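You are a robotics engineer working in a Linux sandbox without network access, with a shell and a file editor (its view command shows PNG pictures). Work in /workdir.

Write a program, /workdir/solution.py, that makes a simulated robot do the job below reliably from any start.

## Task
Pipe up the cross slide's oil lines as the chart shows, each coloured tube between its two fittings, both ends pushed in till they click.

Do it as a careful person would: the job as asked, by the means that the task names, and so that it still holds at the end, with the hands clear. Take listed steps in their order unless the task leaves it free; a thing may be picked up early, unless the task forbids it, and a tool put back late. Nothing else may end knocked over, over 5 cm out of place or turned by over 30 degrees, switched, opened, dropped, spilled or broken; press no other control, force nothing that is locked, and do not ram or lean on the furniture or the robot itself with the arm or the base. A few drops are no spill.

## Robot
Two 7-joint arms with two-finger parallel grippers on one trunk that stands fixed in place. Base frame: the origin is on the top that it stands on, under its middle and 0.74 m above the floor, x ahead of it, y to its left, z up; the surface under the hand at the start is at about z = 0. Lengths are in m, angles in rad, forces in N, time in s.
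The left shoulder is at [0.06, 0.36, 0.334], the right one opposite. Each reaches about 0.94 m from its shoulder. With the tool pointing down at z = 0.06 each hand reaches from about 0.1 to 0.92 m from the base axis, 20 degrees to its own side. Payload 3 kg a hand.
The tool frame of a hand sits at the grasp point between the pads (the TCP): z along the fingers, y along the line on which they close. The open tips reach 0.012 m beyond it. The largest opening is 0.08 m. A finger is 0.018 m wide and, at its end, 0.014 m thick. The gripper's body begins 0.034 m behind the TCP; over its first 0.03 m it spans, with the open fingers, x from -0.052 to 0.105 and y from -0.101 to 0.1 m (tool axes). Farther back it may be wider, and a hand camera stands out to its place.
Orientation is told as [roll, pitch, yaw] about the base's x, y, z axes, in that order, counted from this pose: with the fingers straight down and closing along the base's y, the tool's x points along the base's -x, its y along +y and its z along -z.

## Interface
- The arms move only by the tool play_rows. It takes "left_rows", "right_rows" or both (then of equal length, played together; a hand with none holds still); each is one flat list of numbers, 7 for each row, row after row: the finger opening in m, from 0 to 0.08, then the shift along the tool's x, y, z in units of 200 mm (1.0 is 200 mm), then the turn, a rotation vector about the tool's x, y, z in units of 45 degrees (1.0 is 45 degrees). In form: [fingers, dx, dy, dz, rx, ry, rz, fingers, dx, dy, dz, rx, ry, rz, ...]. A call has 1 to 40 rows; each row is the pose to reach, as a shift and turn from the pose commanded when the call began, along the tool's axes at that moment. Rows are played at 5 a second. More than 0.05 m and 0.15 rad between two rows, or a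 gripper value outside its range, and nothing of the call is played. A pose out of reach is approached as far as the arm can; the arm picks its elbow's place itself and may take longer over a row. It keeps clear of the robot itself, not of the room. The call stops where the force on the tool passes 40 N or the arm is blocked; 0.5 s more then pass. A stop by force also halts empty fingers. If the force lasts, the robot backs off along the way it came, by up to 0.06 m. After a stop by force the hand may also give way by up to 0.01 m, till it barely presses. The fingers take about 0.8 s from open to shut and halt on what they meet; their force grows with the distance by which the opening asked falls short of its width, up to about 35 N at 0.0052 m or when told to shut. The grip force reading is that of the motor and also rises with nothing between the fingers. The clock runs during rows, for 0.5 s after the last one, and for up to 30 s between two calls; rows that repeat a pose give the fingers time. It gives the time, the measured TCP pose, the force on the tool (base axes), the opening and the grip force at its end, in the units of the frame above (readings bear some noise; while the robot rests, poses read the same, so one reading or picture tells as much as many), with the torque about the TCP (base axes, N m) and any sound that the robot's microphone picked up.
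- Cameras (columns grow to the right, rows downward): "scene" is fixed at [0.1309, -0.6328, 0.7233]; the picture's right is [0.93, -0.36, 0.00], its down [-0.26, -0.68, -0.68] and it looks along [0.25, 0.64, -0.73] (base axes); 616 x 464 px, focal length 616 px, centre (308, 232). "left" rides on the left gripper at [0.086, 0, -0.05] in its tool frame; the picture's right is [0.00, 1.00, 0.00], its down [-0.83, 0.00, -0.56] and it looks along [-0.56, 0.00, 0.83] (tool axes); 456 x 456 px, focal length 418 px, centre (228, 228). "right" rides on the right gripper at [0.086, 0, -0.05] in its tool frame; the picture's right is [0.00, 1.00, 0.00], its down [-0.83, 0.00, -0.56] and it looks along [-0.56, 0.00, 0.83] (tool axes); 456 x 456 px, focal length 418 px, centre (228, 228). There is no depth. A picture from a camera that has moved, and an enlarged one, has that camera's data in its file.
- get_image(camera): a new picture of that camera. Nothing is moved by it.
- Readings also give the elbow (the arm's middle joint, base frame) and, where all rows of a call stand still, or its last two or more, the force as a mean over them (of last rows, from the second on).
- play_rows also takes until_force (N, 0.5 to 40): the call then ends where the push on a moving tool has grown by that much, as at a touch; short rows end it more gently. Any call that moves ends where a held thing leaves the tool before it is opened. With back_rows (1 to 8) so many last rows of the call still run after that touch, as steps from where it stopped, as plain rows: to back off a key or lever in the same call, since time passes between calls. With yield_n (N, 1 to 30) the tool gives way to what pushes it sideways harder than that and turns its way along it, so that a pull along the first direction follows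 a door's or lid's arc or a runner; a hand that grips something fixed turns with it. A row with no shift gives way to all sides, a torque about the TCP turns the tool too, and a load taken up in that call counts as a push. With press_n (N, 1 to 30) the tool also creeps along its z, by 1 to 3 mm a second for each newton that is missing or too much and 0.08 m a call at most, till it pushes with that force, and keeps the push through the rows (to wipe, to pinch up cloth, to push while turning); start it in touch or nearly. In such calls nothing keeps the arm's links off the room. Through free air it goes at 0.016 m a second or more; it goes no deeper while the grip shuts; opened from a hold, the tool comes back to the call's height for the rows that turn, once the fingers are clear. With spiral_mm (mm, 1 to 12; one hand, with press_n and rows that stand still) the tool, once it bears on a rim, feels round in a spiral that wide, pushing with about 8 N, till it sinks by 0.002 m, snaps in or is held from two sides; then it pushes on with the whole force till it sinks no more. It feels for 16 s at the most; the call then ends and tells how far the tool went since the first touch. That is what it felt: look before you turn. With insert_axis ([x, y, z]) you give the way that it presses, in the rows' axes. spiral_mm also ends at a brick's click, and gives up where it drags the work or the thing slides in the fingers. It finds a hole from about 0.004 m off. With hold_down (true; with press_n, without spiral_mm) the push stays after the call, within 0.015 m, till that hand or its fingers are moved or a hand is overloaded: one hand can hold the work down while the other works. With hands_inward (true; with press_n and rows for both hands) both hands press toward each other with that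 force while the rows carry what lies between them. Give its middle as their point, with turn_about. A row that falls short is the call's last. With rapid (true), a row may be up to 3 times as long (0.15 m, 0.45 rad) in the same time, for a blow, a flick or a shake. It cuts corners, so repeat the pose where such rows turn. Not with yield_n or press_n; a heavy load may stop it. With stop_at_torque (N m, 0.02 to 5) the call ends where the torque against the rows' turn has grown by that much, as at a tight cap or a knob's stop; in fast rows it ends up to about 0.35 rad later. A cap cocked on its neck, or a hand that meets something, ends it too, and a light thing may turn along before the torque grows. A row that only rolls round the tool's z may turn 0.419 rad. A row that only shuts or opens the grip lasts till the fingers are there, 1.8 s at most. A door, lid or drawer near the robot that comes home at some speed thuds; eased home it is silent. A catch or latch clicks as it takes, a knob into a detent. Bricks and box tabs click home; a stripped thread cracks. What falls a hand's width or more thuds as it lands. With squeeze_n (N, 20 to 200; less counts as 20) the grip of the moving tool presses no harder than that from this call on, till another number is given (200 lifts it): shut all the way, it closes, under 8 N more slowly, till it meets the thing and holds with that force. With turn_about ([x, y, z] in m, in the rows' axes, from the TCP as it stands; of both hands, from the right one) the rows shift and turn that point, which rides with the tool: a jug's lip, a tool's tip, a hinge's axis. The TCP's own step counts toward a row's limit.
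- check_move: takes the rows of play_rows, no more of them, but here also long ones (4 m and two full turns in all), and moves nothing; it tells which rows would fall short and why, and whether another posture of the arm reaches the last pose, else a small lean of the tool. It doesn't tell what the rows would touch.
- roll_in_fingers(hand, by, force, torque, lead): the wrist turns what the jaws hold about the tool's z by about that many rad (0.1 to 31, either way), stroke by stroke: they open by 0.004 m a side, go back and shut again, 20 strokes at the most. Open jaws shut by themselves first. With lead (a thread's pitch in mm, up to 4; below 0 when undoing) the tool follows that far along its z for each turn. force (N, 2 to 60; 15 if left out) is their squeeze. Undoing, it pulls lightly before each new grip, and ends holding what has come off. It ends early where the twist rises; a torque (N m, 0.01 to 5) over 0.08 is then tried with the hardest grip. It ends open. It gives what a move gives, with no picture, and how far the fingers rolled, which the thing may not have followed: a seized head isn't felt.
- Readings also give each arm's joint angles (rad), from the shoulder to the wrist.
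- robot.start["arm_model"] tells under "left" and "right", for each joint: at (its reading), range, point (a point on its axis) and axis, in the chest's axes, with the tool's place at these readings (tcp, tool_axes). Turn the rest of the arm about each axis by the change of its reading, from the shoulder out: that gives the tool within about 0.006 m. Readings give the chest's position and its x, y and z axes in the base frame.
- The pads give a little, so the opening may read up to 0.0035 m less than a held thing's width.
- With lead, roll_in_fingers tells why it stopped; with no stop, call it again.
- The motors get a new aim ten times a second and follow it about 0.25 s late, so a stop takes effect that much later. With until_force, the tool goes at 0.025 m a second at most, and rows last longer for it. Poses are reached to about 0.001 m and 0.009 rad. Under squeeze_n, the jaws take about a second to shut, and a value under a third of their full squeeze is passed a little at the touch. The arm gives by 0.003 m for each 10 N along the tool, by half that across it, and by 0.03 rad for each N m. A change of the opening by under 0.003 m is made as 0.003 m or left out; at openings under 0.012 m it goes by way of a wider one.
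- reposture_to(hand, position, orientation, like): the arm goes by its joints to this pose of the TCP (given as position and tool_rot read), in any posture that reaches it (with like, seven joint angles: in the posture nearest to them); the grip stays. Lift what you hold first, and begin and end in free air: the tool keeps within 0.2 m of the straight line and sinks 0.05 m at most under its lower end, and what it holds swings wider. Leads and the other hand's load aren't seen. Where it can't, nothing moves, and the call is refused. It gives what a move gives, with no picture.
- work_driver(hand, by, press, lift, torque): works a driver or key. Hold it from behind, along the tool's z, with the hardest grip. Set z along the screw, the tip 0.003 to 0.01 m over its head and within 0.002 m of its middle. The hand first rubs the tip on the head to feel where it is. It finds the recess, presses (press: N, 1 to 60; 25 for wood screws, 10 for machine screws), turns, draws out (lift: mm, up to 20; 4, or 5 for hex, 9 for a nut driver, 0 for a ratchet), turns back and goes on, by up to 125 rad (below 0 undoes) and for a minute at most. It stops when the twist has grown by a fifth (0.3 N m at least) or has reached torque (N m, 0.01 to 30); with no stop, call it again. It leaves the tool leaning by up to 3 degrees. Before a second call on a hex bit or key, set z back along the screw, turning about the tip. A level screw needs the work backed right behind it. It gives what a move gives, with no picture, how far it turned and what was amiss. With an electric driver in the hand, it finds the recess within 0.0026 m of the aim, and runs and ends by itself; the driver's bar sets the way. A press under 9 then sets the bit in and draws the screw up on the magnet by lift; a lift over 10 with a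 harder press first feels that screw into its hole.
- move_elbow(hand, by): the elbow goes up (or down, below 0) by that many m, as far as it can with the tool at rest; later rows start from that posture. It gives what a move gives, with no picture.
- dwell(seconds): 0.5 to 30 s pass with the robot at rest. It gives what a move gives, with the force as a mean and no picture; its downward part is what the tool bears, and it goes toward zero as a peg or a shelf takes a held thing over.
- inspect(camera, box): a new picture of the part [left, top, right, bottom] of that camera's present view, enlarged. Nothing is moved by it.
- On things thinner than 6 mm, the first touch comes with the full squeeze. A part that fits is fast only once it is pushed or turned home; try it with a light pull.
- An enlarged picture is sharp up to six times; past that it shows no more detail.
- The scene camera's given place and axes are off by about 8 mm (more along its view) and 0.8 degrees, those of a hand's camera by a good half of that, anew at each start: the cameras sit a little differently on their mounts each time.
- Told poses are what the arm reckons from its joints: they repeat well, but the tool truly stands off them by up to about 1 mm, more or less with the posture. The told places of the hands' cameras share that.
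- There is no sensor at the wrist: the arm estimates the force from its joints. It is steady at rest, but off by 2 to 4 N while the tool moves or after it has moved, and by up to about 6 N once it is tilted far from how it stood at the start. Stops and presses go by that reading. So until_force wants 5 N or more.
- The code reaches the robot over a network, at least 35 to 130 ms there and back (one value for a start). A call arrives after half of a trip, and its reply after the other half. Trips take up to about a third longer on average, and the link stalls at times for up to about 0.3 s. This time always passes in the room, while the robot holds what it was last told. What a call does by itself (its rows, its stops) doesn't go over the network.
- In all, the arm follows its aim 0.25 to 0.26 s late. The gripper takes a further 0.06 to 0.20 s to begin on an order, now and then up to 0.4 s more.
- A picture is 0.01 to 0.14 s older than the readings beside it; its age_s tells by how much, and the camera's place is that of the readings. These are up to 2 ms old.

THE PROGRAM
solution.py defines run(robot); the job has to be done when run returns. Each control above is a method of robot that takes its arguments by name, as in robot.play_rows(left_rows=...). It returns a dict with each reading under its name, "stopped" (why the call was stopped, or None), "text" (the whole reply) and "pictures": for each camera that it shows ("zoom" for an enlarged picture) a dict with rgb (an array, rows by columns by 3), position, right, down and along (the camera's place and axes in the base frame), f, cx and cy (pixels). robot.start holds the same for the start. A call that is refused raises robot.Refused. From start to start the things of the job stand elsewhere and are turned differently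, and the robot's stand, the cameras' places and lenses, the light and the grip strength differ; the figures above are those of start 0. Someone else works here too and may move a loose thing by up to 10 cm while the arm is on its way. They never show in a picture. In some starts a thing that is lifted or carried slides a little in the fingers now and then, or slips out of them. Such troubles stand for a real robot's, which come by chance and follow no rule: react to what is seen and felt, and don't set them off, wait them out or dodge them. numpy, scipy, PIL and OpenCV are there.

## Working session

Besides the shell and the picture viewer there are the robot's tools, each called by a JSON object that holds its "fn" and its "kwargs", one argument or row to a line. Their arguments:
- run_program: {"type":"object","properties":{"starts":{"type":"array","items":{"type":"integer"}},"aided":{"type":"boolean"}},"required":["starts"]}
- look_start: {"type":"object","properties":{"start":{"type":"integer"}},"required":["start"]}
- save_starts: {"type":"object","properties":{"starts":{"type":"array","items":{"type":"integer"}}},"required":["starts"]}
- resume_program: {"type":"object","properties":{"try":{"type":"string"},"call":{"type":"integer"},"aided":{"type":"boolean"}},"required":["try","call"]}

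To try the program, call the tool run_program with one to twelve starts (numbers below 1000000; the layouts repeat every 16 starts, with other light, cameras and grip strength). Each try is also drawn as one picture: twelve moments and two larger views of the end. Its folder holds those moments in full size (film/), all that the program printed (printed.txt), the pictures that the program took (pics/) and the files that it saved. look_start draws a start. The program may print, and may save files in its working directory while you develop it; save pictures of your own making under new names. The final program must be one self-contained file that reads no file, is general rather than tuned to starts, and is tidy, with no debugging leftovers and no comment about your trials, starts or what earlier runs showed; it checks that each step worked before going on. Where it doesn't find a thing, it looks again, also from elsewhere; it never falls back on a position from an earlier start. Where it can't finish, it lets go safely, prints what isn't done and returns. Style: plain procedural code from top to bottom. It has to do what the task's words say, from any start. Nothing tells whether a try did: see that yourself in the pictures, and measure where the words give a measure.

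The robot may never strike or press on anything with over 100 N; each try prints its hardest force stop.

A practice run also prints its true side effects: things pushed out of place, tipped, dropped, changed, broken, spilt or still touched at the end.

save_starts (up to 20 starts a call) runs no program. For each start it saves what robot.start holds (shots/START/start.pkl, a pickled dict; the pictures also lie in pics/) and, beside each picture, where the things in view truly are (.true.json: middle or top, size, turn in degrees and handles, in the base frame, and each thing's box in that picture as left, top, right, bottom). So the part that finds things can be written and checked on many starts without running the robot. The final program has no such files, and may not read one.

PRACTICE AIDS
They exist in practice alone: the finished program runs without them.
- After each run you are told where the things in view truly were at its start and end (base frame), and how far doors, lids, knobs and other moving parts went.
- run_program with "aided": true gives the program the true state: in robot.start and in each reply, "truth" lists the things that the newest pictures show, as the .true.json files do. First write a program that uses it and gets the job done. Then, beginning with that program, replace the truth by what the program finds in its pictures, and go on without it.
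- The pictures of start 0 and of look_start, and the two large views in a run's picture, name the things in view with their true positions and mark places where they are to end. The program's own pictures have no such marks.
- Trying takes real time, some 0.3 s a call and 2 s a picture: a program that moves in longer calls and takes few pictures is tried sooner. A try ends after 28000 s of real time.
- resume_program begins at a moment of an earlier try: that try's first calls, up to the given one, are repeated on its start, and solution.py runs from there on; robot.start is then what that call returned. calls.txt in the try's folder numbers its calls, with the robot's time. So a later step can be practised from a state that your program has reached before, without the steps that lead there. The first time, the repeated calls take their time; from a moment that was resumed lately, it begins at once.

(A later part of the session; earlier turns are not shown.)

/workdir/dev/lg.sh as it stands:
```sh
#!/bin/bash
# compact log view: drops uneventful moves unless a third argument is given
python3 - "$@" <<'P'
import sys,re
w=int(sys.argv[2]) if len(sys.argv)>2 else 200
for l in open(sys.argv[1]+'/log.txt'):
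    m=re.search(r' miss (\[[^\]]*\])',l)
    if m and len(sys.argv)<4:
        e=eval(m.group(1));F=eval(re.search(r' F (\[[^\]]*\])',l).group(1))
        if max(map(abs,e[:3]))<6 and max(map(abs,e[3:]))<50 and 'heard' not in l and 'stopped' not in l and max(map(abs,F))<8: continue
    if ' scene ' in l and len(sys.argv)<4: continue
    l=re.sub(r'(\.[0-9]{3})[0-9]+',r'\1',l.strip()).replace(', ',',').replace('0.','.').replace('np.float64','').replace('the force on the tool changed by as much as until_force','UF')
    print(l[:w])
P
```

View /workdir/runs/031_start71/film.png

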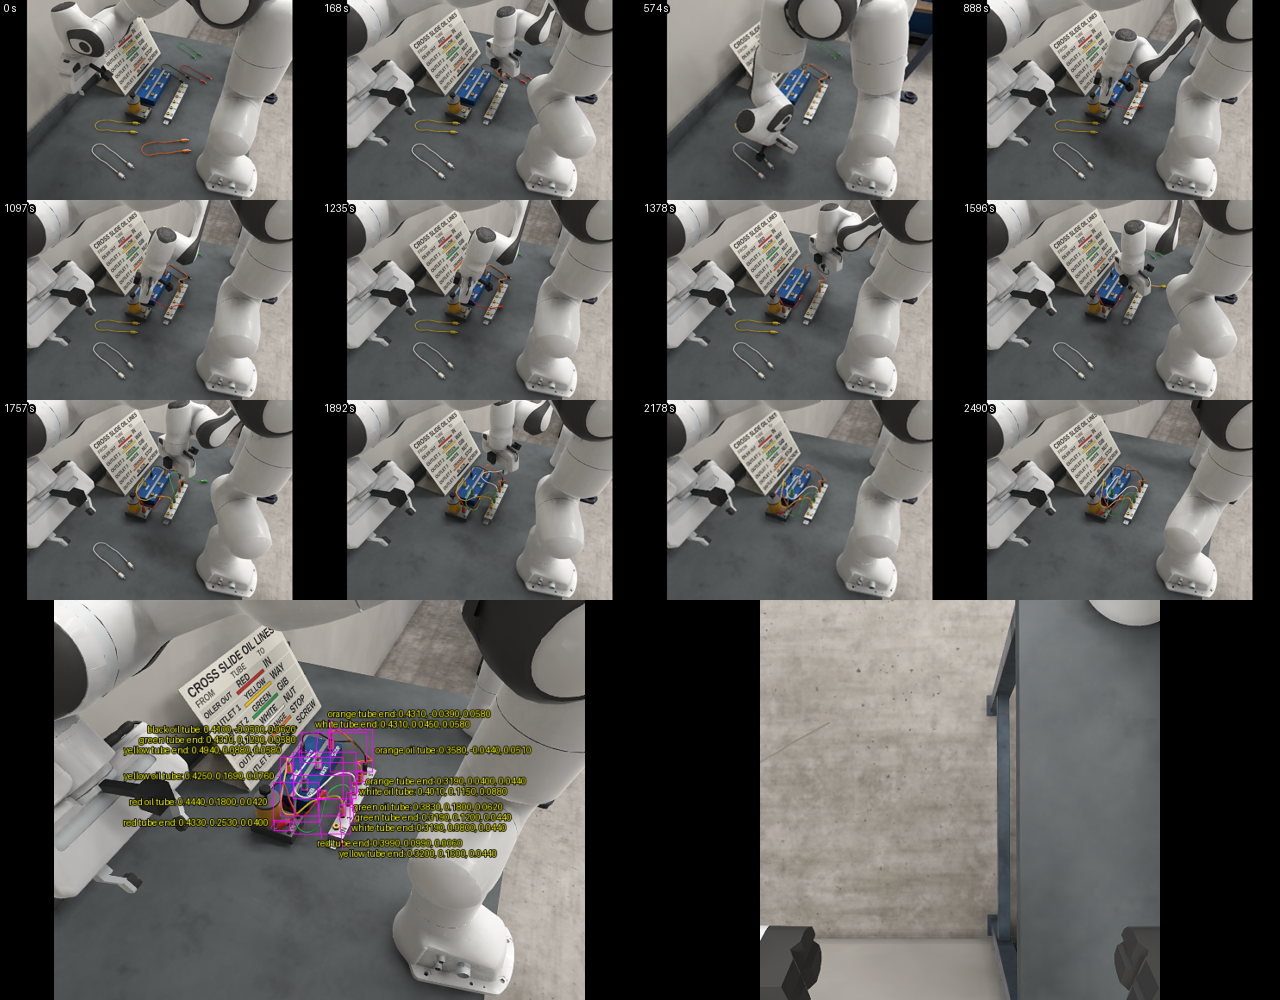

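```bash
cd /workdir/dev; sed -n '138,336p' ../runs/031_start71/log.txt > /tmp/x/log.txt 2>/dev/null || (mkdir -p /tmp/x; sed -n '138,336p' ../runs/031_start71/log.txt > /tmp/x/log.txt); bash lg.sh /tmp/x 250 | sed "s/\['stops so far.*//"; echo ......; sed -n '908,934p' ../runs/031_start71/log.txt | cut -c1-600
```

```text
[135 306] ===== red OUT
[137 309] see red plug_score [([.228,-.098],-24,.66),([.21,-.144],-24,.63)]
[137 309] grasp right [.012,.0,.0,.026,.0] [.217,-.092,.013,-.418,.0] hind .0 room .023 reach .034
[139 312] study [('red',[.228,-.096],-22,.78)] []
[144 322] right fingers .0 .012 13.7 [1.5,.7,.0]
[145 323] right fingers .0 .012 41.1 [1.4,.7,.1]
[151 345] left fingers .0 .017 42.9 [-.4,-.5,4.3]
[152 347] left fingers .04 .039 .0 [-.3,2.8,1.3]
[154 353] spot [.295,-.197] 124 [.036,.012,.057,.03,.12,.0,.0]
[158 365] right fingers .026 .025 .1 [.4,.1,3.3]
[161 369] ===== red OUT
[163 374] see red plug_score [([.284,-.084],-72,.54),([.295,-.184],132,.48)]
[163 374] grasp right [.012,.0,.0,.026,.0] [.303,-.193,.013,2.303,.0] hind .0 room .054 reach .021
[165 377] study [('red',[.295,-.184],128,.65)] []
[170 390] right fingers .0 .012 19.2 [-.4,-.4,.2]
[171 392] right fingers .0 .012 43.2 [-.6,-.3,.3]
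[177 413] left fingers .0 .012 43.0 [-2.4,1.2,1.7]
[178 415] right fingers .026 .026 .0 [4.1,-4.1,-1.2]
[181 424] right repostured [-.18,-.12,-.25,2.06,-.26,1.76,-.39] [.400,-.580,.379,.000,.6,.001] None
[181 424] spot [.198,-.113] -36 [.034,.039,.073,.03,.12,.0,.0]
[187 442] left fingers .026 .026 .2 [-1.3,-.2,-.4]
[190 446] ===== red OUT
[193 454] see red plug_score [([.162,-.083],-156,.6),([.228,-.183],120,.53)]
[193 454] grasp right [.012,.0,.0,.026,.0] [.173,-.078,.013,3.560,.0] hind .0 room .003 reach .028
[196 463] study [('red',[.161,-.083],-150,.77)] []
[202 479] right fingers .0 .011 17.9 [1.3,-.9,1.2]
[203 480] right fingers .0 .011 42.4 [1.3,-.9,1.1]
[209 498] left fingers .0 .012 42.9 [.3,1.3,2.9]
[210 499] right fingers .026 .026 .1 [.4,-.1,-.2]
[212 505] spot [.401,.483] -84 [.088,.107,.004,.037,.25,.0,.006]
[220 522] left to [.420,.237,.066,-.35,-.349] miss [0,0,3,0,2,-4] q [.71,.27,-.21,2.54,2.46,.0,-2.29] F [1.0,1.7,-.8] w .011 stopped in row 7 (left hand): the force on the tool changed by as much as was asked; the c
[221 528] PRESS OUT -1.1 ['the left : [.005,-.000,-.009]'] [5.3,-.2,-.8] .011
[226 537] left to [.420,.237,.066,-.35,-.349] miss [1,-1,2,2,4,4] q [.73,.27,-.22,2.53,2.46,-.0,-2.28] F [-.3,.5,.7] w .011 stopped in row 7 (left hand): the force on the tool changed by as much as was asked; the c
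[227 544] PRESS OUT -1.7 ['the left : [.004,-.002,-.009]'] [4.4,-2.8,-1.5] .011
[233 561] PRESS OUT -2.3 ['the left : [.003,.000,-.009]'] [3.6,-.3,-1.6] .011
[236 565] spot [.372,.367] 76 [.034,.072,.044,.03,.12,.0,.0]
[240 575] left fingers .026 .026 .1 [-1.4,-.2,.7]
[243 578] ===== red OUT
[245 583] see red plug_score [([.395,.471],156,.37)]
[245 583] see red tube_score [([.434,.43],60,.98),([.42,.458],36,.92),([.41,.421],132,.54)]
[247 587] see red plug_score []
[247 587] see red tube_score [([.342,.32],60,.97),([.325,.339],36,.91),([.312,.298],132,.55),([.301,.326],24,.44)]
[249 591] see red plug_score []
[249 591] see red tube_score [([.331,.594],0,.93),([.276,.634],96,.7),([.271,.665],96,.51)]
[251 596] see red plug_score []
[251 596] see red tube_score [([.284,.055],120,.44),([.266,.095],108,.41)]
[253 604] left repostured [-.29,-.13,-.15,2.06,-.26,1.75,-.4] [.399,.580,.379,-.000,.593,-.001] None
[255 606] see red plug_score []
[255 606] see red tube_score []
[255 606] grasp left [.0,.0,.0,.02,1.4] [.433,.430,.011,1.047,.0] hind .0 room .035 reach .100
[262 623] left fingers .0 .016 .2 [-.9,-1.0,-.7]
[263 624] left fingers .026 .025 .2 [-1.3,-.9,-.5]
[264 625] left fingers .026 .025 .1 [-1.2,-.7,-.7]
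[266 628] ===== red OUT
[268 632] see red plug_score [([.4,.394],24,.69),([.45,.498],-108,.51)]
[268 632] grasp left [.012,.0,.0,.026,.0] [.389,.388,.013,.418,.0] hind .0 room .018 reach .053
[270 635] study [('red',[.401,.394],22,.82)] []
[275 645] left fingers .0 .011 17.8 [-.2,.7,-.4]
[276 646] left fingers .0 .011 43.3 [-.1,.7,-.3]
[282 664] right fingers .0 .013 43.5 [.6,1.4,4.5]
[283 666] left fingers .026 .026 .1 [-.7,2.3,1.9]
[285 672] spot [.225,.088] 36 [.069,.08,.036,.019,.25,.0,.025]
[293 687] right to [.420,.232,.066,.35,-.349] miss [0,-1,3,0,0,2] q [-1.31,-1.02,2.31,1.76,.88,.51,.25] F [-1.3,-2.3,.7] w .012 stopped in row 7 (right hand): the force on the tool changed by as much as was asked; the  
[294 690] PRESS OUT -1.3 ['the right : [.000,.000,-.007]','heard: snap','stops so far: 1,the hardest at 40 N'] [.5,-.0,.4] .012
[295 692] right fingers .026 .025 .0 [.0,-1.5,-2.4]
[297 695] right fingers .07 .069 .0 [.0,-1.2,-1.7]
[300 699] ===== red IN
[302 702] see red plug_score [([.281,.126],48,.51)]
[304 705] see red plug_score [([.279,.126],60,.52)]
[306 712] right repostured [-.21,-.12,-.22,2.06,-.26,1.76,-.4] [.4,-.579,.380,-.001,.599,.002] None
[308 715] see red plug_score [([.278,.123],48,.45)]
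[310 718] see red plug_score []
[315 734] REGRIP OUT .012 18.8 [.9,-2.0,-.4] None [.0,.0,.0,-1.0,-7.0,5.0]
[316 735] right fingers .0 .012 43.0 [.9,-1.9,-.4]
[317 737] right to [.420,.232,.085,.348,-.356] miss [0,0,0,0,0,0] q [.73,.73,.34,1.77,-.9,.54,1.36] F [.4,-2.5,-1.4] w .012  ['heard: pop','stops so far: 1,the hardest at 40 N']
[317 737] spot [.367,-.007] 76 [.175,.126,.003,.024,.25,.0,.037]
[326 756] right to [.420,.232,.066,.35,-.349] miss [1,1,3,2,0,4] q [.69,.78,.38,1.75,-.97,.55,1.39] F [4.6,-1.6,.2] w .011 stopped in row 7 (right hand): the force on the tool changed by as much as was asked; the  
[327 766] PRESS OUT -1.0 ['the right : [.000,.001,-.007]','heard: snap','stops so far: 1,the hardest at 40 N'] [.9,1.5,.2] .011
[328 767] right fingers .026 .026 .2 [-.2,-2.1,-.4]
[330 770] right fingers .07 .069 .1 [.7,-1.2,-1.0]
......
[942 1976] ===== red IN
[943 1984] right to [0.4101, -0.0073, 0.3602, 0.0, 0.5985] miss [1, 0, -1, -1, 1, -2] q [0.22, 0.14, 0.45, 1.83, 0.3, 1.67, 0.63] F [0.2, -1.4, 0.3] w 0.0796  ['stops so far: 1, the hardest at 40 N']
[944 1984] see red plug_score [([0.4, 0.1], 84, 0.63)]
[945 1986] right to [0.3229, 0.0353, 0.3602, 0.0, 0.5985] miss [-1, 1, 0, 1, -1, -2] q [0.29, 0.0, 0.52, 1.98, 0.42, 1.59, 0.72] F [0.2, -1.1, 1.0] w 0.0796  ['stops so far: 1, the hardest at 40 N']
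[946 1986] see red plug_score [([0.4, 0.099], 84, 0.66)]
[947 1992] right to [0.4, -0.58, 0.38, 0.0, 0.5985] miss [0, 0, -2, 0, 6, 6] q [-0.25, -0.12, -0.18, 2.06, -0.26, 1.76, -0.4] F [1.1, -2.7, -0.6] w 0.0796  ['stops so far: 1, the hardest at 40 N']
[948 1994] left to [0.3229, 0.2353, 0.3602, 0.0, 0.5985] miss [2, 0, 0, 3, -3, -2] q [0.15, -0.44, 0.14, 2.41, 0.21, 1.75, 0.24] F [0.3, -0.2, -0.6] w 0.0794  ['stops so far: 1, the hardest at 40 N']
[949 1994] see red plug_score [([0.399, 0.099], 96, 0.37)]
[950 1997] left to [0.3229, 0.4353, 0.3602, 0.0, 0.5985] miss [0, 0, 0, 4, 1, -2] q [-0.04, -0.48, -0.13, 2.44, -0.14, 1.77, -0.12] F [-0.8, -2.0, 0.1] w 0.0794  ['stops so far: 1, the hardest at 40 N']
[951 1997] see red plug_score []
[952 2001] left to [0.4, 0.58, 0.38, 0.0, 0.5985] miss [1, 0, -1, -3, 5, 2] q [-0.13, -0.12, -0.29, 2.06, -0.27, 1.76, -0.39] F [-0.9, -1.1, -1.1] w 0.0794  ['stops so far: 1, the hardest at 40 N']
[953 2006] right to [0.4206, 0.2327, 0.2007, 0.35, -0.3491] miss [1, 0, -2, -2, 0, -3] q [0.58, 0.55, 0.53, 1.8, -0.78, 0.72, 1.22] F [0.6, -3.3, 1.3] w 0.026  ['stops so far: 1, the hardest at 40 N']
[954 2008] right to [0.4206, 0.2327, 0.1007, 0.35, -0.3491] miss [1, 0, 0, -2, 0, -3] q [0.67, 0.72, 0.4, 1.77, -0.92, 0.59, 1.35] F [1.9, -1.5, 0.0] w 0.026  ['stops so far: 1, the hardest at 40 N']
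[955 2011] right to [0.4206, 0.2327, 0.0607, 0.35, -0.3491] miss [0, 1, 2, -1, 3, -7] q [0.7, 0.79, 0.36, 1.74, -0.96, 0.55, 1.39] F [-0.7, -1.5, 3.9] w 0.026  ['stops so far: 1, the hardest at 40 N']
[956 2018] REGRIP OUT 0.0125 18.5 [-2.6, 3.0, 2.0] None [-1.0, 1.0, 5.0, -55.0, -19.0, -105.0]
[957 2019] right fingers 0.0 0.0125 42.6 [-0.9, -3.7, 5.4]
[958 2021] right to [0.4205, 0.2328, 0.0918, 0.294, -0.3695] miss [4, 11, 11, 10, -23, 29] q [0.76, 0.74, 0.35, 1.69, -0.93, 0.7, 1.4] F [-1.8, -4.7, -2.6] w 0.0017 stopped in row 7 (right hand): the force on the tool passed its limit at 126 N (the readin ['heard: pop', 'stops so far: 2, the hardest at 126 N']
[959 2023] right fingers 0.026 0.0258 0.1 [0.1, -2.1, -0.8]
[960 2024] right to [0.4243, 0.2437, 0.1284, 0.3051, -0.3945] miss [0, 0, 0, 0, 0, 0] q [0.75, 0.69, 0.37, 1.7, -0.9, 0.72, 1.37] F [-1.8, -1.9, 1.5] w 0.0258  ['stops so far: 2, the hardest at 126 N']
[961 2026] right to [0.4243, 0.2437, 0.2434, 0.3051, -0.3945] miss [1, -1, 0, 0, 0, 0] q [0.7, 0.51, 0.45, 1.7, -0.74, 0.87, 1.21] F [-0.4, -2.9, 0.6] w 0.0258  ['stops so far: 2, the hardest at 126 N']
[962 2029] right to [0.2917, -0.0221, 0.2623, 0.9, -0.2] miss [1, 0, 1, -1, -1, 2] q [0.62, -0.44, 0.38, 2.74, 0.25, 0.62, -0.11] F [0.3, -2.8, 0.7] w 0.0794  ['stops so far: 2, the hardest at 126 N']
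[975 2032] right to [0.2715, 0.0641, 0.2833, 0.3, -0.05] miss [-1, 0, -1, 5, 1, -4] q [0.45, -0.22, 0.66, 2.41, 0.13, 0.88, 0.72] F [-0.1, -3.6, 1.1] w 0.0794  ['stops so far: 2, the hardest at 126 N']
[988 2038] right to [0.4, -0.58, 0.38, 0.0, 0.5985] miss [-2, 0, -1, -6, 1, -2] q [-0.05, -0.13, -0.37, 2.06, -0.28, 1.76, -0.38] F [-0.7, -1.7, 1.8] w 0.0794  ['stops so far: 2, the hardest at 126 N']
[989 2041] left to [0.2715, 0.1368, 0.2833, -0.3, -0.05] miss [0, 1, -1, 2, 3, 0] q [0.44, -0.82, 0.4, 2.88, 0.32, 1.01, 0.26] F [-0.8, 0.5, -0.5] w 0.0794  ['stops so far: 2, the hardest at 126 N']
[1002 2044] left to [0.333, 0.1987, 0.2623, -0.9, -0.2] miss [1, -1, 1, 0, 3, 0] q [0.46, -0.77, 0.06, 2.99, 0.17, 0.74, -0.51] F [-1.3, 0.2, 0.0] w 0.0794  ['stops so far: 2, the hardest at 126 N']
[1014 2044] CHECK 4:0.48/0.5 STOP:0.48/0.0 OUT:0.15/-1.0 5:0.53/0.5 SCREW:0.62/0.0 1:0.53/0.5 WAY:0.41/0.0 2:0.58/0.0 GIB:0.52/0.0 3:0.54/0.0 NUT:0.63/0.0
[1014 2044] ===== red OUTbash: /tmp/x/log.txt: No such file or directory
```

```bash
cd /workdir/dev; cat t23.py; cat ld.py; ls ../runs/031_start71; ls ../runs/031_start71/pics | head -5;  ls ../runs/031_start71/pics | wc -l
```

```text
from ld import *
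L=load(sys.argv[1]); lo,hi=map(int,sys.argv[2].split('-'))
P=[e for e in L if lo<=e['call']<=hi and 'pic' in e]
print([(e['tag'],e['call']) for e in P])
save(tile([e['pic']['rgb'] for e in P],4))
import pickle,glob,sys,numpy as np,cv2
sys.path.insert(0,'/workdir/dev')
def load(d):
    out=[]
    with open(d+'/data.pkl','rb') as f:
        while True:
            try: out.append(pickle.load(f))
            except EOFError: return out
def fl(p): return dict(p,rgb=p['rgb'].astype(np.float32))
def save(im,f='/workdir/dev/m.png'): cv2.imwrite(f,np.clip(im,0,255).astype(np.uint8)[...,::-1])
def tile(ims,cols):
    h=max(i.shape[0] for i in ims);w=max(i.shape[1] for i in ims)
    W=np.zeros((h*((len(ims)+cols-1)//cols),w*min(cols,len(ims)),3),np.uint8)
    for k,i in enumerate(ims): W[h*(k//cols):h*(k//cols)+i.shape[0],w*(k%cols):w*(k%cols)+i.shape[1]]=np.clip(i,0,255)
    return W
calls.txt
data.pkl
film
film.png
log.txt
pics
printed.txt
solution.py
000_left.json
000_left.png
000_right.json
000_right.png
000_scene.json
1122
```

```bash
cd /workdir/dev; python t23.py ../runs/031_start71 148-460; sed -n '955,962p' ../runs/031_start71/calls.txt | cut -c1-400; grep -n "286\|287\|288\|289" ../runs/031_start71/calls.txt | head -8 | cut -c1-300; sed -n '288,294p' ../runs/031_start71/log.txt | cut -c1-500
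```

```text
[('fromQ', 150), ('look', 163), ('study', 165), ('fromQ', 176), ('look', 193), ('study', 196), ('fromQ', 208), ('hover', 219), ('failed', 222), ('hover', 225), ('failed', 228), ('hover', 231), ('failed', 234), ('look', 245), ('look', 247), ('look', 249), ('look', 251), ('look', 255), ('look', 268), ('study', 270), ('fromQ', 281), ('hover', 292), ('look', 302), ('look', 304), ('look', 308), ('look', 310), ('hover', 325), ('look', 335), ('look', 337), ('look', 340), ('look', 342), ('hover', 357), ('look', 367), ('look', 369), ('look', 372), ('look', 374), ('hover', 389), ('look', 399), ('look', 401), ('look', 405), ('look', 407), ('hover', 422), ('look', 432), ('look', 434), ('look', 437), ('look', 439), ('hover', 454)]
955 2011.2 s play_rows
956 2018.0 s play_rows
957 2019.3 s play_rows
958 2021.3 s play_rows
959 2022.9 s play_rows
960 2024.3 s play_rows
961 2026.2 s play_rows
962 2028.8 s play_rows
125:125 286.6 s play_rows
286:286 676.4 s play_rows
287:287 676.5 s get_image
288:288 680.9 s play_rows
289:289 681.0 s get_image
574:574 1287.1 s play_rows
575:575 1288.3 s play_rows
1188:1188 2286.1 s inspect
[285 672] spot [0.2255, 0.0883] 36 [0.069, 0.08, 0.036, 0.019, 0.25, 0.0, 0.025]
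[286 676] right to [0.2098, 0.0651, 0.336, 0.35, -0.3491] miss [0, -1, 0, -3, 2, -7] q [0.09, -0.92, 1.11, 2.5, 0.7, 0.98, 0.4] F [1.4, -1.0, -2.4] w 0.0125  ['stops so far: 1, the hardest at 40 N']
[287 676] scene hang [] [0.2095, 0.0636, 0.3356, 0.3466]
[288 681] right to [0.4206, 0.2327, 0.1607, 0.35, -0.3491] miss [-1, 2, 0, 1, -2, 7] q [-1.19, -0.91, 2.13, 1.8, 0.83, 0.65, 0.26] F [1.0, -1.2, -0.2] w 0.0125  ['stops so far: 1, the hardest at 40 N']
[289 681] scene laid [] [0.42, 0.2348, 0.1607, 0.3514]
[290 682] right to [0.4206, 0.2327, 0.1707, 0.35, -0.3491] miss [0, -1, 0, 2, 7, -5] q [-1.18, -0.9, 2.1, 1.8, 0.81, 0.68, 0.27] F [1.3, -1.4, 0.6] w 0.0125  ['stops so far: 1, the hardest at 40 N']
[291 684] right to [0.4206, 0.2327, 0.0777, 0.35, -0.3491] miss [0, 0, 0, 0, 0, 2] q [-1.3, -1.0, 2.3, 1.77, 0.87, 0.52, 0.25] F [0.7, -0.8, -0.7] w 0.0125  ['stops so far: 1, the hardest at 40 N']
```

View /workdir/dev/m.png

```text
read_image /workdir/dev/m.png failed: ret.returncode=1, ret.stderr=b'convert: the picture is 1824x5472 pixels; each side may be at most 4096\n'
```

```bash
cd /workdir/dev; python t23.py ../runs/031_start71 148-304; sed -n '272,288p' ../runs/031_start71/log.txt | cut -c1-420
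```

```text
[('fromQ', 150), ('look', 163), ('study', 165), ('fromQ', 176), ('look', 193), ('study', 196), ('fromQ', 208), ('hover', 219), ('failed', 222), ('hover', 225), ('failed', 228), ('hover', 231), ('failed', 234), ('look', 245), ('look', 247), ('look', 249), ('look', 251), ('look', 255), ('look', 268), ('study', 270), ('fromQ', 281), ('hover', 292), ('look', 302), ('look', 304)]
[268 632] grasp left [0.012, 0.0, 0.0, 0.026, 0.0] [0.389, 0.3888, 0.0134, 0.4189, 0.0] hind 0.0 room 0.0187 reach 0.0537
[269 635] left to [0.4433, 0.3938, 0.1562, 0.0, 0.5985] miss [0, 1, -1, -3, 2, 3] q [-0.02, 0.16, -0.05, 2.34, -0.04, 1.25, -0.05] F [-0.2, -1.2, 0.0] w 0.08  ['stops so far: 1, the hardest at 40 N']
[270 635] study [('red', [0.4014, 0.3948], 22, 0.82)] []
[271 638] left to [0.3899, 0.3902, 0.2254, 0.384, 0.0] miss [0, 0, 0, -2, -5, -4] q [-0.1, -0.52, 0.0, 2.89, 0.01, 0.77, 0.29] F [-0.4, 0.4, -0.2] w 0.0262  ['stops so far: 1, the hardest at 40 N']
[273 641] left to [0.3899, 0.3902, 0.0294, 0.384, 0.0] miss [-1, 0, 0, -4, 2, 2] q [-0.09, 0.25, -0.0, 2.89, -0.03, 0.01, 0.31] F [-0.9, 0.5, -0.3] w 0.0262  ['stops so far: 1, the hardest at 40 N']
[274 643] left to [0.3899, 0.3902, 0.0134, 0.384, 0.0] miss [0, 0, 0, 5, 2, 2] q [-0.09, 0.32, -0.01, 2.86, -0.02, -0.04, 0.32] F [-0.1, 0.6, -0.4] w 0.0262  ['stops so far: 1, the hardest at 40 N']
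[275 645] left fingers 0.0 0.0116 17.8 [-0.2, 0.7, -0.4]
[276 646] left fingers 0.0 0.0112 43.3 [-0.1, 0.7, -0.3]
[277 648] left to [0.3899, 0.3902, 0.1234, 0.384, 0.0] miss [0, -1, 1, 5, 2, 2] q [-0.09, -0.17, 0.01, 2.94, -0.0, 0.37, 0.3] F [0.3, 0.4, -0.4] w 0.0112  ['stops so far: 1, the hardest at 40 N']
[278 655] left to [0.2893, 0.0062, 0.4839, -1.5708, -0.8203] miss [-2, 2, 0, -7, 2, 3] q [0.81, -0.78, 0.04, 2.61, 0.78, 0.8, -1.15] F [-1.3, 2.2, 1.9] w 0.011  ['stops so far: 1, the hardest at 40 N']
[279 660] right to [0.3079, -0.0721, 0.5405, 0.0, -0.3491] miss [0, 1, 0, 2, -2, 3] q [-0.1, -1.22, 0.48, 2.61, 1.25, 1.21, 0.2] F [0.4, -2.4, -0.1] w 0.0401  ['stops so far: 1, the hardest at 40 N']
[280 662] right to [0.2814, -0.0158, 0.4933, 0.0, -0.3491] miss [0, 0, 0, 2, -2, 3] q [-0.02, -1.28, 0.67, 2.68, 1.4, 1.08, 0.25] F [1.1, -3.8, -0.7] w 0.0401  ['stops so far: 1, the hardest at 40 N']
[282 664] right fingers 0.0 0.0131 43.5 [0.6, 1.4, 4.5]
[283 666] left fingers 0.026 0.026 0.1 [-0.7, 2.3, 1.9]
[284 668] left to [0.2893, 0.0865, 0.5151, -1.5708, -0.8203] miss [-1, 2, 3, 8, -4, 8] q [0.72, -0.98, -0.08, 2.63, 0.66, 1.02, -1.12] F [-1.0, 2.9, 0.3] w 0.026  ['stops so far: 1, the hardest at 40 N']
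[285 672] left to [0.4, 0.58, 0.38, 0.0, 0.5985] miss [1, 0, 0, -3, 2, -3] q [-0.23, -0.12, -0.2, 2.06, -0.26, 1.76, -0.4] F [-1.5, -0.9, -1.2] w 0.0798  ['stops so far: 1, the hardest at 40 N']
[285 672] spot [0.2255, 0.0883] 36 [0.069, 0.08, 0.036, 0.019, 0.25, 0.0, 0.025]
```

View /workdir/dev/m.png

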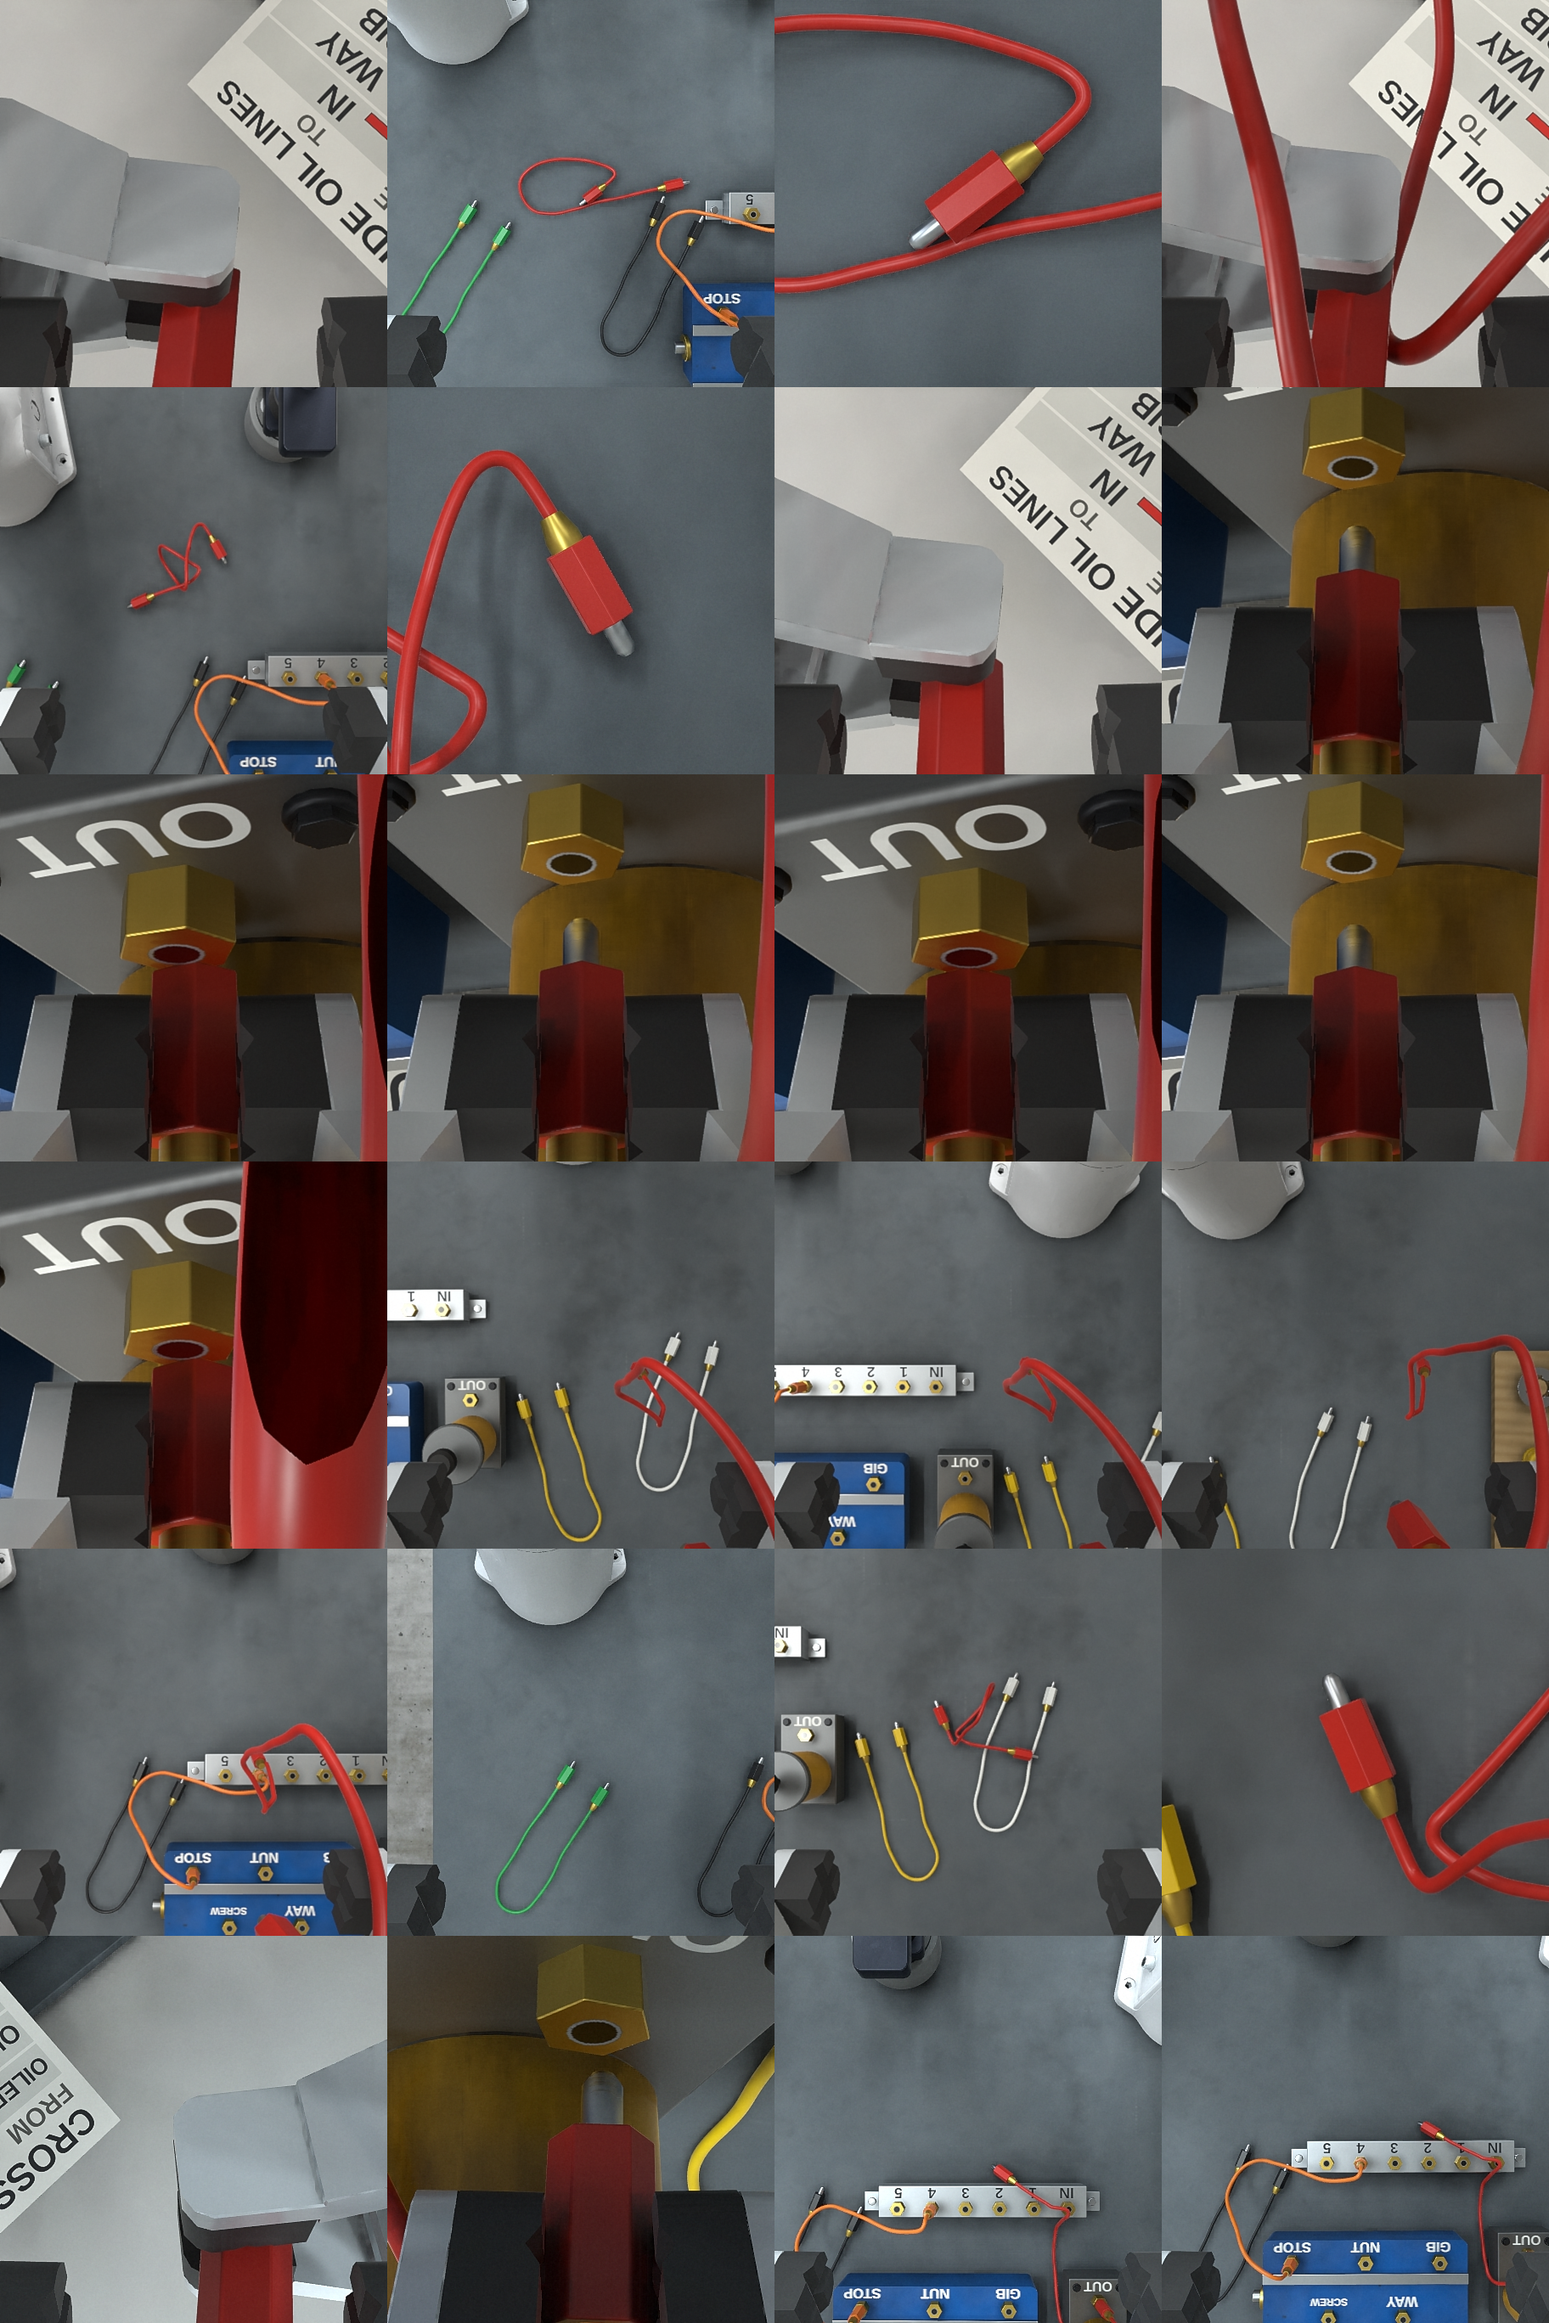

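```bash
cd /workdir/runs; echo REGRIP; grep -h REGRIP 02[89]*/log.txt 03*/log.txt | cut -c1-150 | grep -v "OUT 0.011" ; echo; echo FAILED PRESS; grep PRESS 028*/log.txt 03*/log.txt | grep -v snap | sed "s/'stops so far[^']*'//; s/\/log.txt//" | cut -c1-170; grep -h PRESS 028*/log.txt 03*/log.txt | wc -l; echo OUT by; grep -h "PRESS OUT" 028*/log.txt 03*/log.txt | grep -c "the right"; grep  "PRESS OUT" 028*/log.txt 03*/log.txt | grep "the right" | cut -d/ -f1 | uniq -c
```

```text
REGRIP
[579 1197] REGRIP 3 0.0115 15.2 [-0.8, 0.7, 2.1] None [-0.0, 0.0, 1.0, -4.0, -5.0, 7.0]
[151 328] REGRIP 1 0.013 20.1 [0.9, -2.7, 0.5] None [1.0, -1.0, 2.0, -5.0, 0.0, 2.0]
[189 420] REGRIP 1 0.0114 20.5 [0.0, -1.6, 0.2] None [0.0, 0.0, 2.0, 1.0, -3.0, 3.0]
[391 859] REGRIP OUT 0.0131 17.5 [4.6, -2.1, -1.8] None [0.0, 1.0, 1.0, -2.0, -11.0, -8.0]
[603 1150] REGRIP NUT 0.0135 16.1 [1.1, -2.4, 3.0] None [0.0, -1.0, 1.0, -7.0, 12.0, -5.0]
[616 1188] REGRIP GIB 0.0115 18.2 [0.2, -1.7, -0.3] None [-0.0, -0.0, -0.0, 3.0, 11.0, 3.0]
[315 734] REGRIP OUT 0.0129 18.8 [0.9, -2.0, -0.4] None [0.0, 0.0, 0.0, -1.0, -7.0, 5.0]
[956 2018] REGRIP OUT 0.0125 18.5 [-2.6, 3.0, 2.0] None [-1.0, 1.0, 5.0, -55.0, -19.0, -105.0]
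[591 1120] REGRIP WAY 0.0114 15.5 [-2.2, 0.8, 0.8] None [0.0, 0.0, 0.0, -2.0, -4.0, 2.0]

FAILED PRESS
028_start33:[248 568] PRESS IN -1.1 ['the left : [-0.0005, 0.0013, -0.0041]'] [-0.1, 0.6, 4.2] 0.0122
028_start33:[468 1037] PRESS NUT -2.3 ['the right : [-0.0006, -0.0015, -0.0038]'] [0.1, -1.5, 1.4] 0.0112
028_start34:[273 584] PRESS IN -2.8 ['the right : [0.0006, 0.0012, -0.0033]'] [0.3, 0.8, 2.9] 0.0126
028_start36:[155 344] PRESS 1 1.5 ['the left : [-0.003, 0.0027, -0.0116]'] [-3.2, 2.4, -0.3] 0.0129
028_start36:[161 356] PRESS 1 -1.4 ['the left : [-0.0015, 0.0028, -0.0085]', , 'stopped in row 5 (left hand): the force on the tool passed i'] [-1.6, 2.4, -0.4] 0.0129
028_start36:[167 371] PRESS 1 -1.6 ['the left : [-0.0032, 0.0019, -0.0085]', , 'stopped in row 5 (left hand): the force on the tool passed i'] [-2.9, 1.5, -0.5] 0.0129
028_start38:[519 1119] PRESS GIB -1.4 ['the left : [-0.0005, 0.0019, -0.0053]'] [-0.4, 0.9, 2.8] 0.011
028_start38:[588 1261] PRESS NUT -1.1 ['the left : [-0.0004, 0.0016, -0.0044]'] [0.0, 1.0, 4.3] 0.011
028_start41:[269 601] PRESS WAY 2.2 ['the left : [-0.0001, -0.0029, -0.0096]'] [0.4, -2.8, 2.7] 0.0108
028_start41:[275 626] PRESS WAY -3.7 ['the left : [-0.0002, -0.0035, -0.0069]'] [0.3, -3.7, -4.2] 0.0108
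028_start41:[281 644] PRESS WAY -3.7 ['the left : [0.0006, 0.0018, -0.0054]'] [0.9, 1.7, -10.4] 0.0108
028_start47:[315 669] PRESS IN 4.6 ['the right : [-0.0039, -0.0032, -0.0092]'] [-4.2, -2.0, 5.5] 0.0109
028_start47:[321 686] PRESS IN -4.1 ['the right : [0.0011, 0.0043, -0.0105]'] [1.5, 4.4, -7.7] 0.0109
028_start47:[327 714] PRESS IN -3.6 ['the right : [-0.0012, 0.0026, -0.0027]'] [-0.4, 2.6, -10.0] 0.0109
028_start47:[503 1091] PRESS 3 -1.2 ['the right : [0.0012, -0.0012, -0.0035]'] [1.3, 0.1, 4.6] 0.0109
028_start47:[509 1107] PRESS 3 -1.9 ['the right : [0.0001, 0.0, -0.0031]'] [0.2, 0.0, 4.8] 0.0109
028_start47:[515 1125] PRESS 3 -2.2 ['the right : [0.0002, -0.0002, -0.0032]'] [0.1, 0.0, 4.7] 0.0109
030_start48:[163 366] PRESS 1 1.9 ['the right : [0.0002, -0.003, -0.0043]'] [-0.1, -3.1, 7.6] 0.0112
030_start48:[613 1329] PRESS OUT -1.0 ['the right : [-0.0007, -0.0023, -0.0052]'] [-0.0, -1.4, 4.0] 0.011
030_start49:[253 561] PRESS IN 0.1 ['the left : [-0.0007, 0.0005, -0.0036]'] [0.0, 0.0, 4.2] 0.0126
030_start49:[259 579] PRESS IN -3.2 ['the left : [-0.001, 0.0002, -0.0026]'] [-1.0, 0.0, 3.0] 0.0115
030_start49:[265 600] PRESS IN -3.4 ['the left : [-0.0004, -0.0014, -0.0018]'] [-1.0, -1.7, 3.2] 0.0115
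030_start52:[182 377] PRESS WAY 0.3 ['the right : [-0.0013, 0.0001, -0.0052]'] [-0.9, 0.5, 4.8] 0.0126
030_start52:[188 398] PRESS WAY -0.9 ['the right : [-0.0014, 0.0015, -0.003]'] [-1.4, 1.8, 4.0] 0.0126
030_start53:[282 634] PRESS OUT -1.0 ['the right : [0.0018, 0.0013, -0.0063]'] [2.0, 1.9, 2.2] 0.0115
030_start53:[432 915] PRESS 2 -0.3 ['the left : [0.0034, 0.0014, -0.0065]'] [3.4, 1.2, 2.8] 0.0114
030_start57:[195 418] PRESS 5 0.6 ['the right : [-0.0003, 0.0012, -0.0039]'] [-0.2, 1.0, 4.8] 0.0112
030_start57:[201 437] PRESS 5 -2.1 ['the right : [-0.0024, -0.0027, -0.0035]'] [-1.9, -1.7, 3.7] 0.0112
030_start57:[470 977] PRESS OUT -2.0 ['the left : [0.0002, 0.0006, -0.0028]'] [-0.2, 0.4, 3.8] 0.0112
030_start58:[338 707] PRESS 3 0.9 ['the right : [0.002, 0.0036, -0.005]'] [3.1, 4.5, 4.2] 0.0113
030_start59:[239 516] PRESS STOP 2.4 ['the right : [-0.0047, -0.0015, -0.0117]'] [-5.0, -1.2, 0.4] 0.0127
030_start59:[245 529] PRESS STOP -0.8 ['the right : [-0.0032, -0.0014, -0.009]'] [-3.7, -1.6, -0.0] 0.0127
030_start59:[251 546] PRESS STOP -1.4 ['the right : [-0.0045, 0.0005, -0.0084]'] [-4.1, 0.9, -0.0] 0.0127
030_start59:[320 700] PRESS OUT -0.7 ['the left : [-0.0011, 0.0002, -0.0026]'] [-1.3, -0.1, 4.8] 0.0112
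030_start59:[326 716] PRESS OUT -1.4 ['the left : [-0.0029, 0.0005, -0.0017]'] [-3.3, 0.4, 5.0] 0.0112
030_start59:[332 735] PRESS OUT -1.8 ['the left : [-0.0013, 0.0008, -0.0029]'] [-1.6, 1.0, 5.1] 0.0112
030_start60:[159 347] PRESS SCREW -1.7 ['the right : [0.0007, 0.0023, -0.0047]'] [1.5, 2.0, 3.7] 0.0126
030_start60:[463 990] PRESS GIB -2.6 ['the left : [0.0001, -0.0009, -0.0045]'] [0.7, -1.1, 2.0] 0.0111
030_start62:[394 860] PRESS IN -1.2 ['the right : [-0.0006, -0.0007, -0.0042]'] [-0.3, -0.4, 3.8] 0.0123
030_start62:[400 877] PRESS IN -1.2 ['the right : [0.0003, 0.0012, -0.0029]'] [-0.3, 1.4, 5.1] 0.0123
030_start62:[406 895] PRESS IN -0.3 ['the right : [0.0006, -0.0011, -0.0029]'] [1.0, -0.6, 4.9] 0.012
030_start63:[335 637] PRESS OUT -3.2 ['the left : [0.0019, 0.0008, -0.0064]', ] [1.0, 0.4, -1.0] 0.0108
030_start63:[341 651] PRESS OUT 2.8 ['the left : [0.0028, 0.0001, -0.0087]', ] [2.8, 0.2, 3.8] 0.0108
030_start63:[347 675] PRESS OUT 3.2 ['the left : [0.0028, 0.0005, -0.0035]', ] [2.7, 0.8, 9.8] 0.0112
031_start64:[86 209] PRESS 1 4.4 ['the right : [-0.0031, -0.0013, -0.0019]'] [-3.1, -0.0, 11.8] 0.0109
031_start64:[397 906] PRESS 4 -1.7 ['the right : [0.0013, 0.0011, -0.0046]'] [2.4, 0.8, 3.5] 0.0124
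031_start64:[433 986] PRESS STOP -2.3 ['the left : [0.0016, -0.0008, -0.0048]'] [1.6, -1.3, 3.0] 0.0113
031_start68:[270 556] PRESS OUT 1.0 ['the left : [-0.0015, 0.0016, -0.0038]'] [-2.1, 1.0, 5.2] 0.0113
031_start68:[530 1092] PRESS GIB 4.4 ['the right : [-0.0004, 0.0001, -0.0047]'] [-1.1, 0.2, 4.3] 0.0113
031_start70:[283 603] PRESS 4 -1.2 ['the right : [-0.0002, 0.0011, -0.0027]'] [-0.6, 1.6, 4.2] 0.0113
031_start70:[474 995] PRESS NUT -2.1 ['the left : [-0.0015, 0.0014, -0.0049]'] [-1.3, 1.0, 2.2] 0.0113
031_start71:[83 184] PRESS 4 0.8 ['the right : [0.0011, 0.0, -0.0051]'] [1.5, 0.5, 5.5] 0.0125
031_start71:[123 285] PRESS STOP -0.2 ['the right : [-0.0008, -0.0013, -0.0037]'] [0.3, -1.4, 4.0] 0.0125
031_start71:[221 528] PRESS OUT -1.1 ['the left : [0.0052, -0.0001, -0.0099]'] [5.3, -0.2, -0.8] 0.011
031_start71:[227 544] PRESS OUT -1.7 ['the left : [0.004, -0.0022, -0.0096]'] [4.4, -2.8, -1.5] 0.011
031_start71:[233 561] PRESS OUT -2.3 ['the left : [0.0034, 0.0001, -0.009]'] [3.6, -0.3, -1.6] 0.011
031_start72:[416 862] PRESS 2 -2.3 ['the right : [0.0, -0.0009, -0.0054]'] [-0.0, -0.5, 2.7] 0.0114
031_start72:[518 1068] PRESS NUT -2.1 ['the left : [-0.0002, 0.0015, -0.0047]'] [0.9, 1.2, 2.4] 0.0114
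031_start77:[184 424] PRESS WAY -1.0 ['the right : [0.0022, 0.0007, -0.005]'] [3.0, 1.4, 3.6] 0.0112
031_start77:[397 900] PRESS STOP -1.9 ['the left : [0.0001, 0.0012, -0.006]'] [-0.3, 1.3, 2.1] 0.0112
031_start78:[163 354] PRESS STOP -2.4 ['the right : [-0.0008, -0.0012, -0.0043]'] [0.3, -1.4, 2.4] 0.011
031_start78:[388 818] PRESS NUT 0.2 ['the left : [0.0003, 0.0015, -0.0054]'] [0.6, 1.1, 2.1] 0.011
031_start78:[394 834] PRESS NUT -1.8 ['the left : [-0.0034, 0.0009, -0.003]'] [-2.9, 1.1, 3.7] 0.011
520
OUT by
36
      2 028_start32
      1 028_start33
      1 028_start34
      2 028_start38
      2 028_start39
      1 028_start40
      3 028_start41
      1 028_start44
      2 028_start45
      1 028_start47
      2 030_start48
      1 030_start49
      4 030_start53
      2 030_start59
      1 031_start64
     10 031_start71
```

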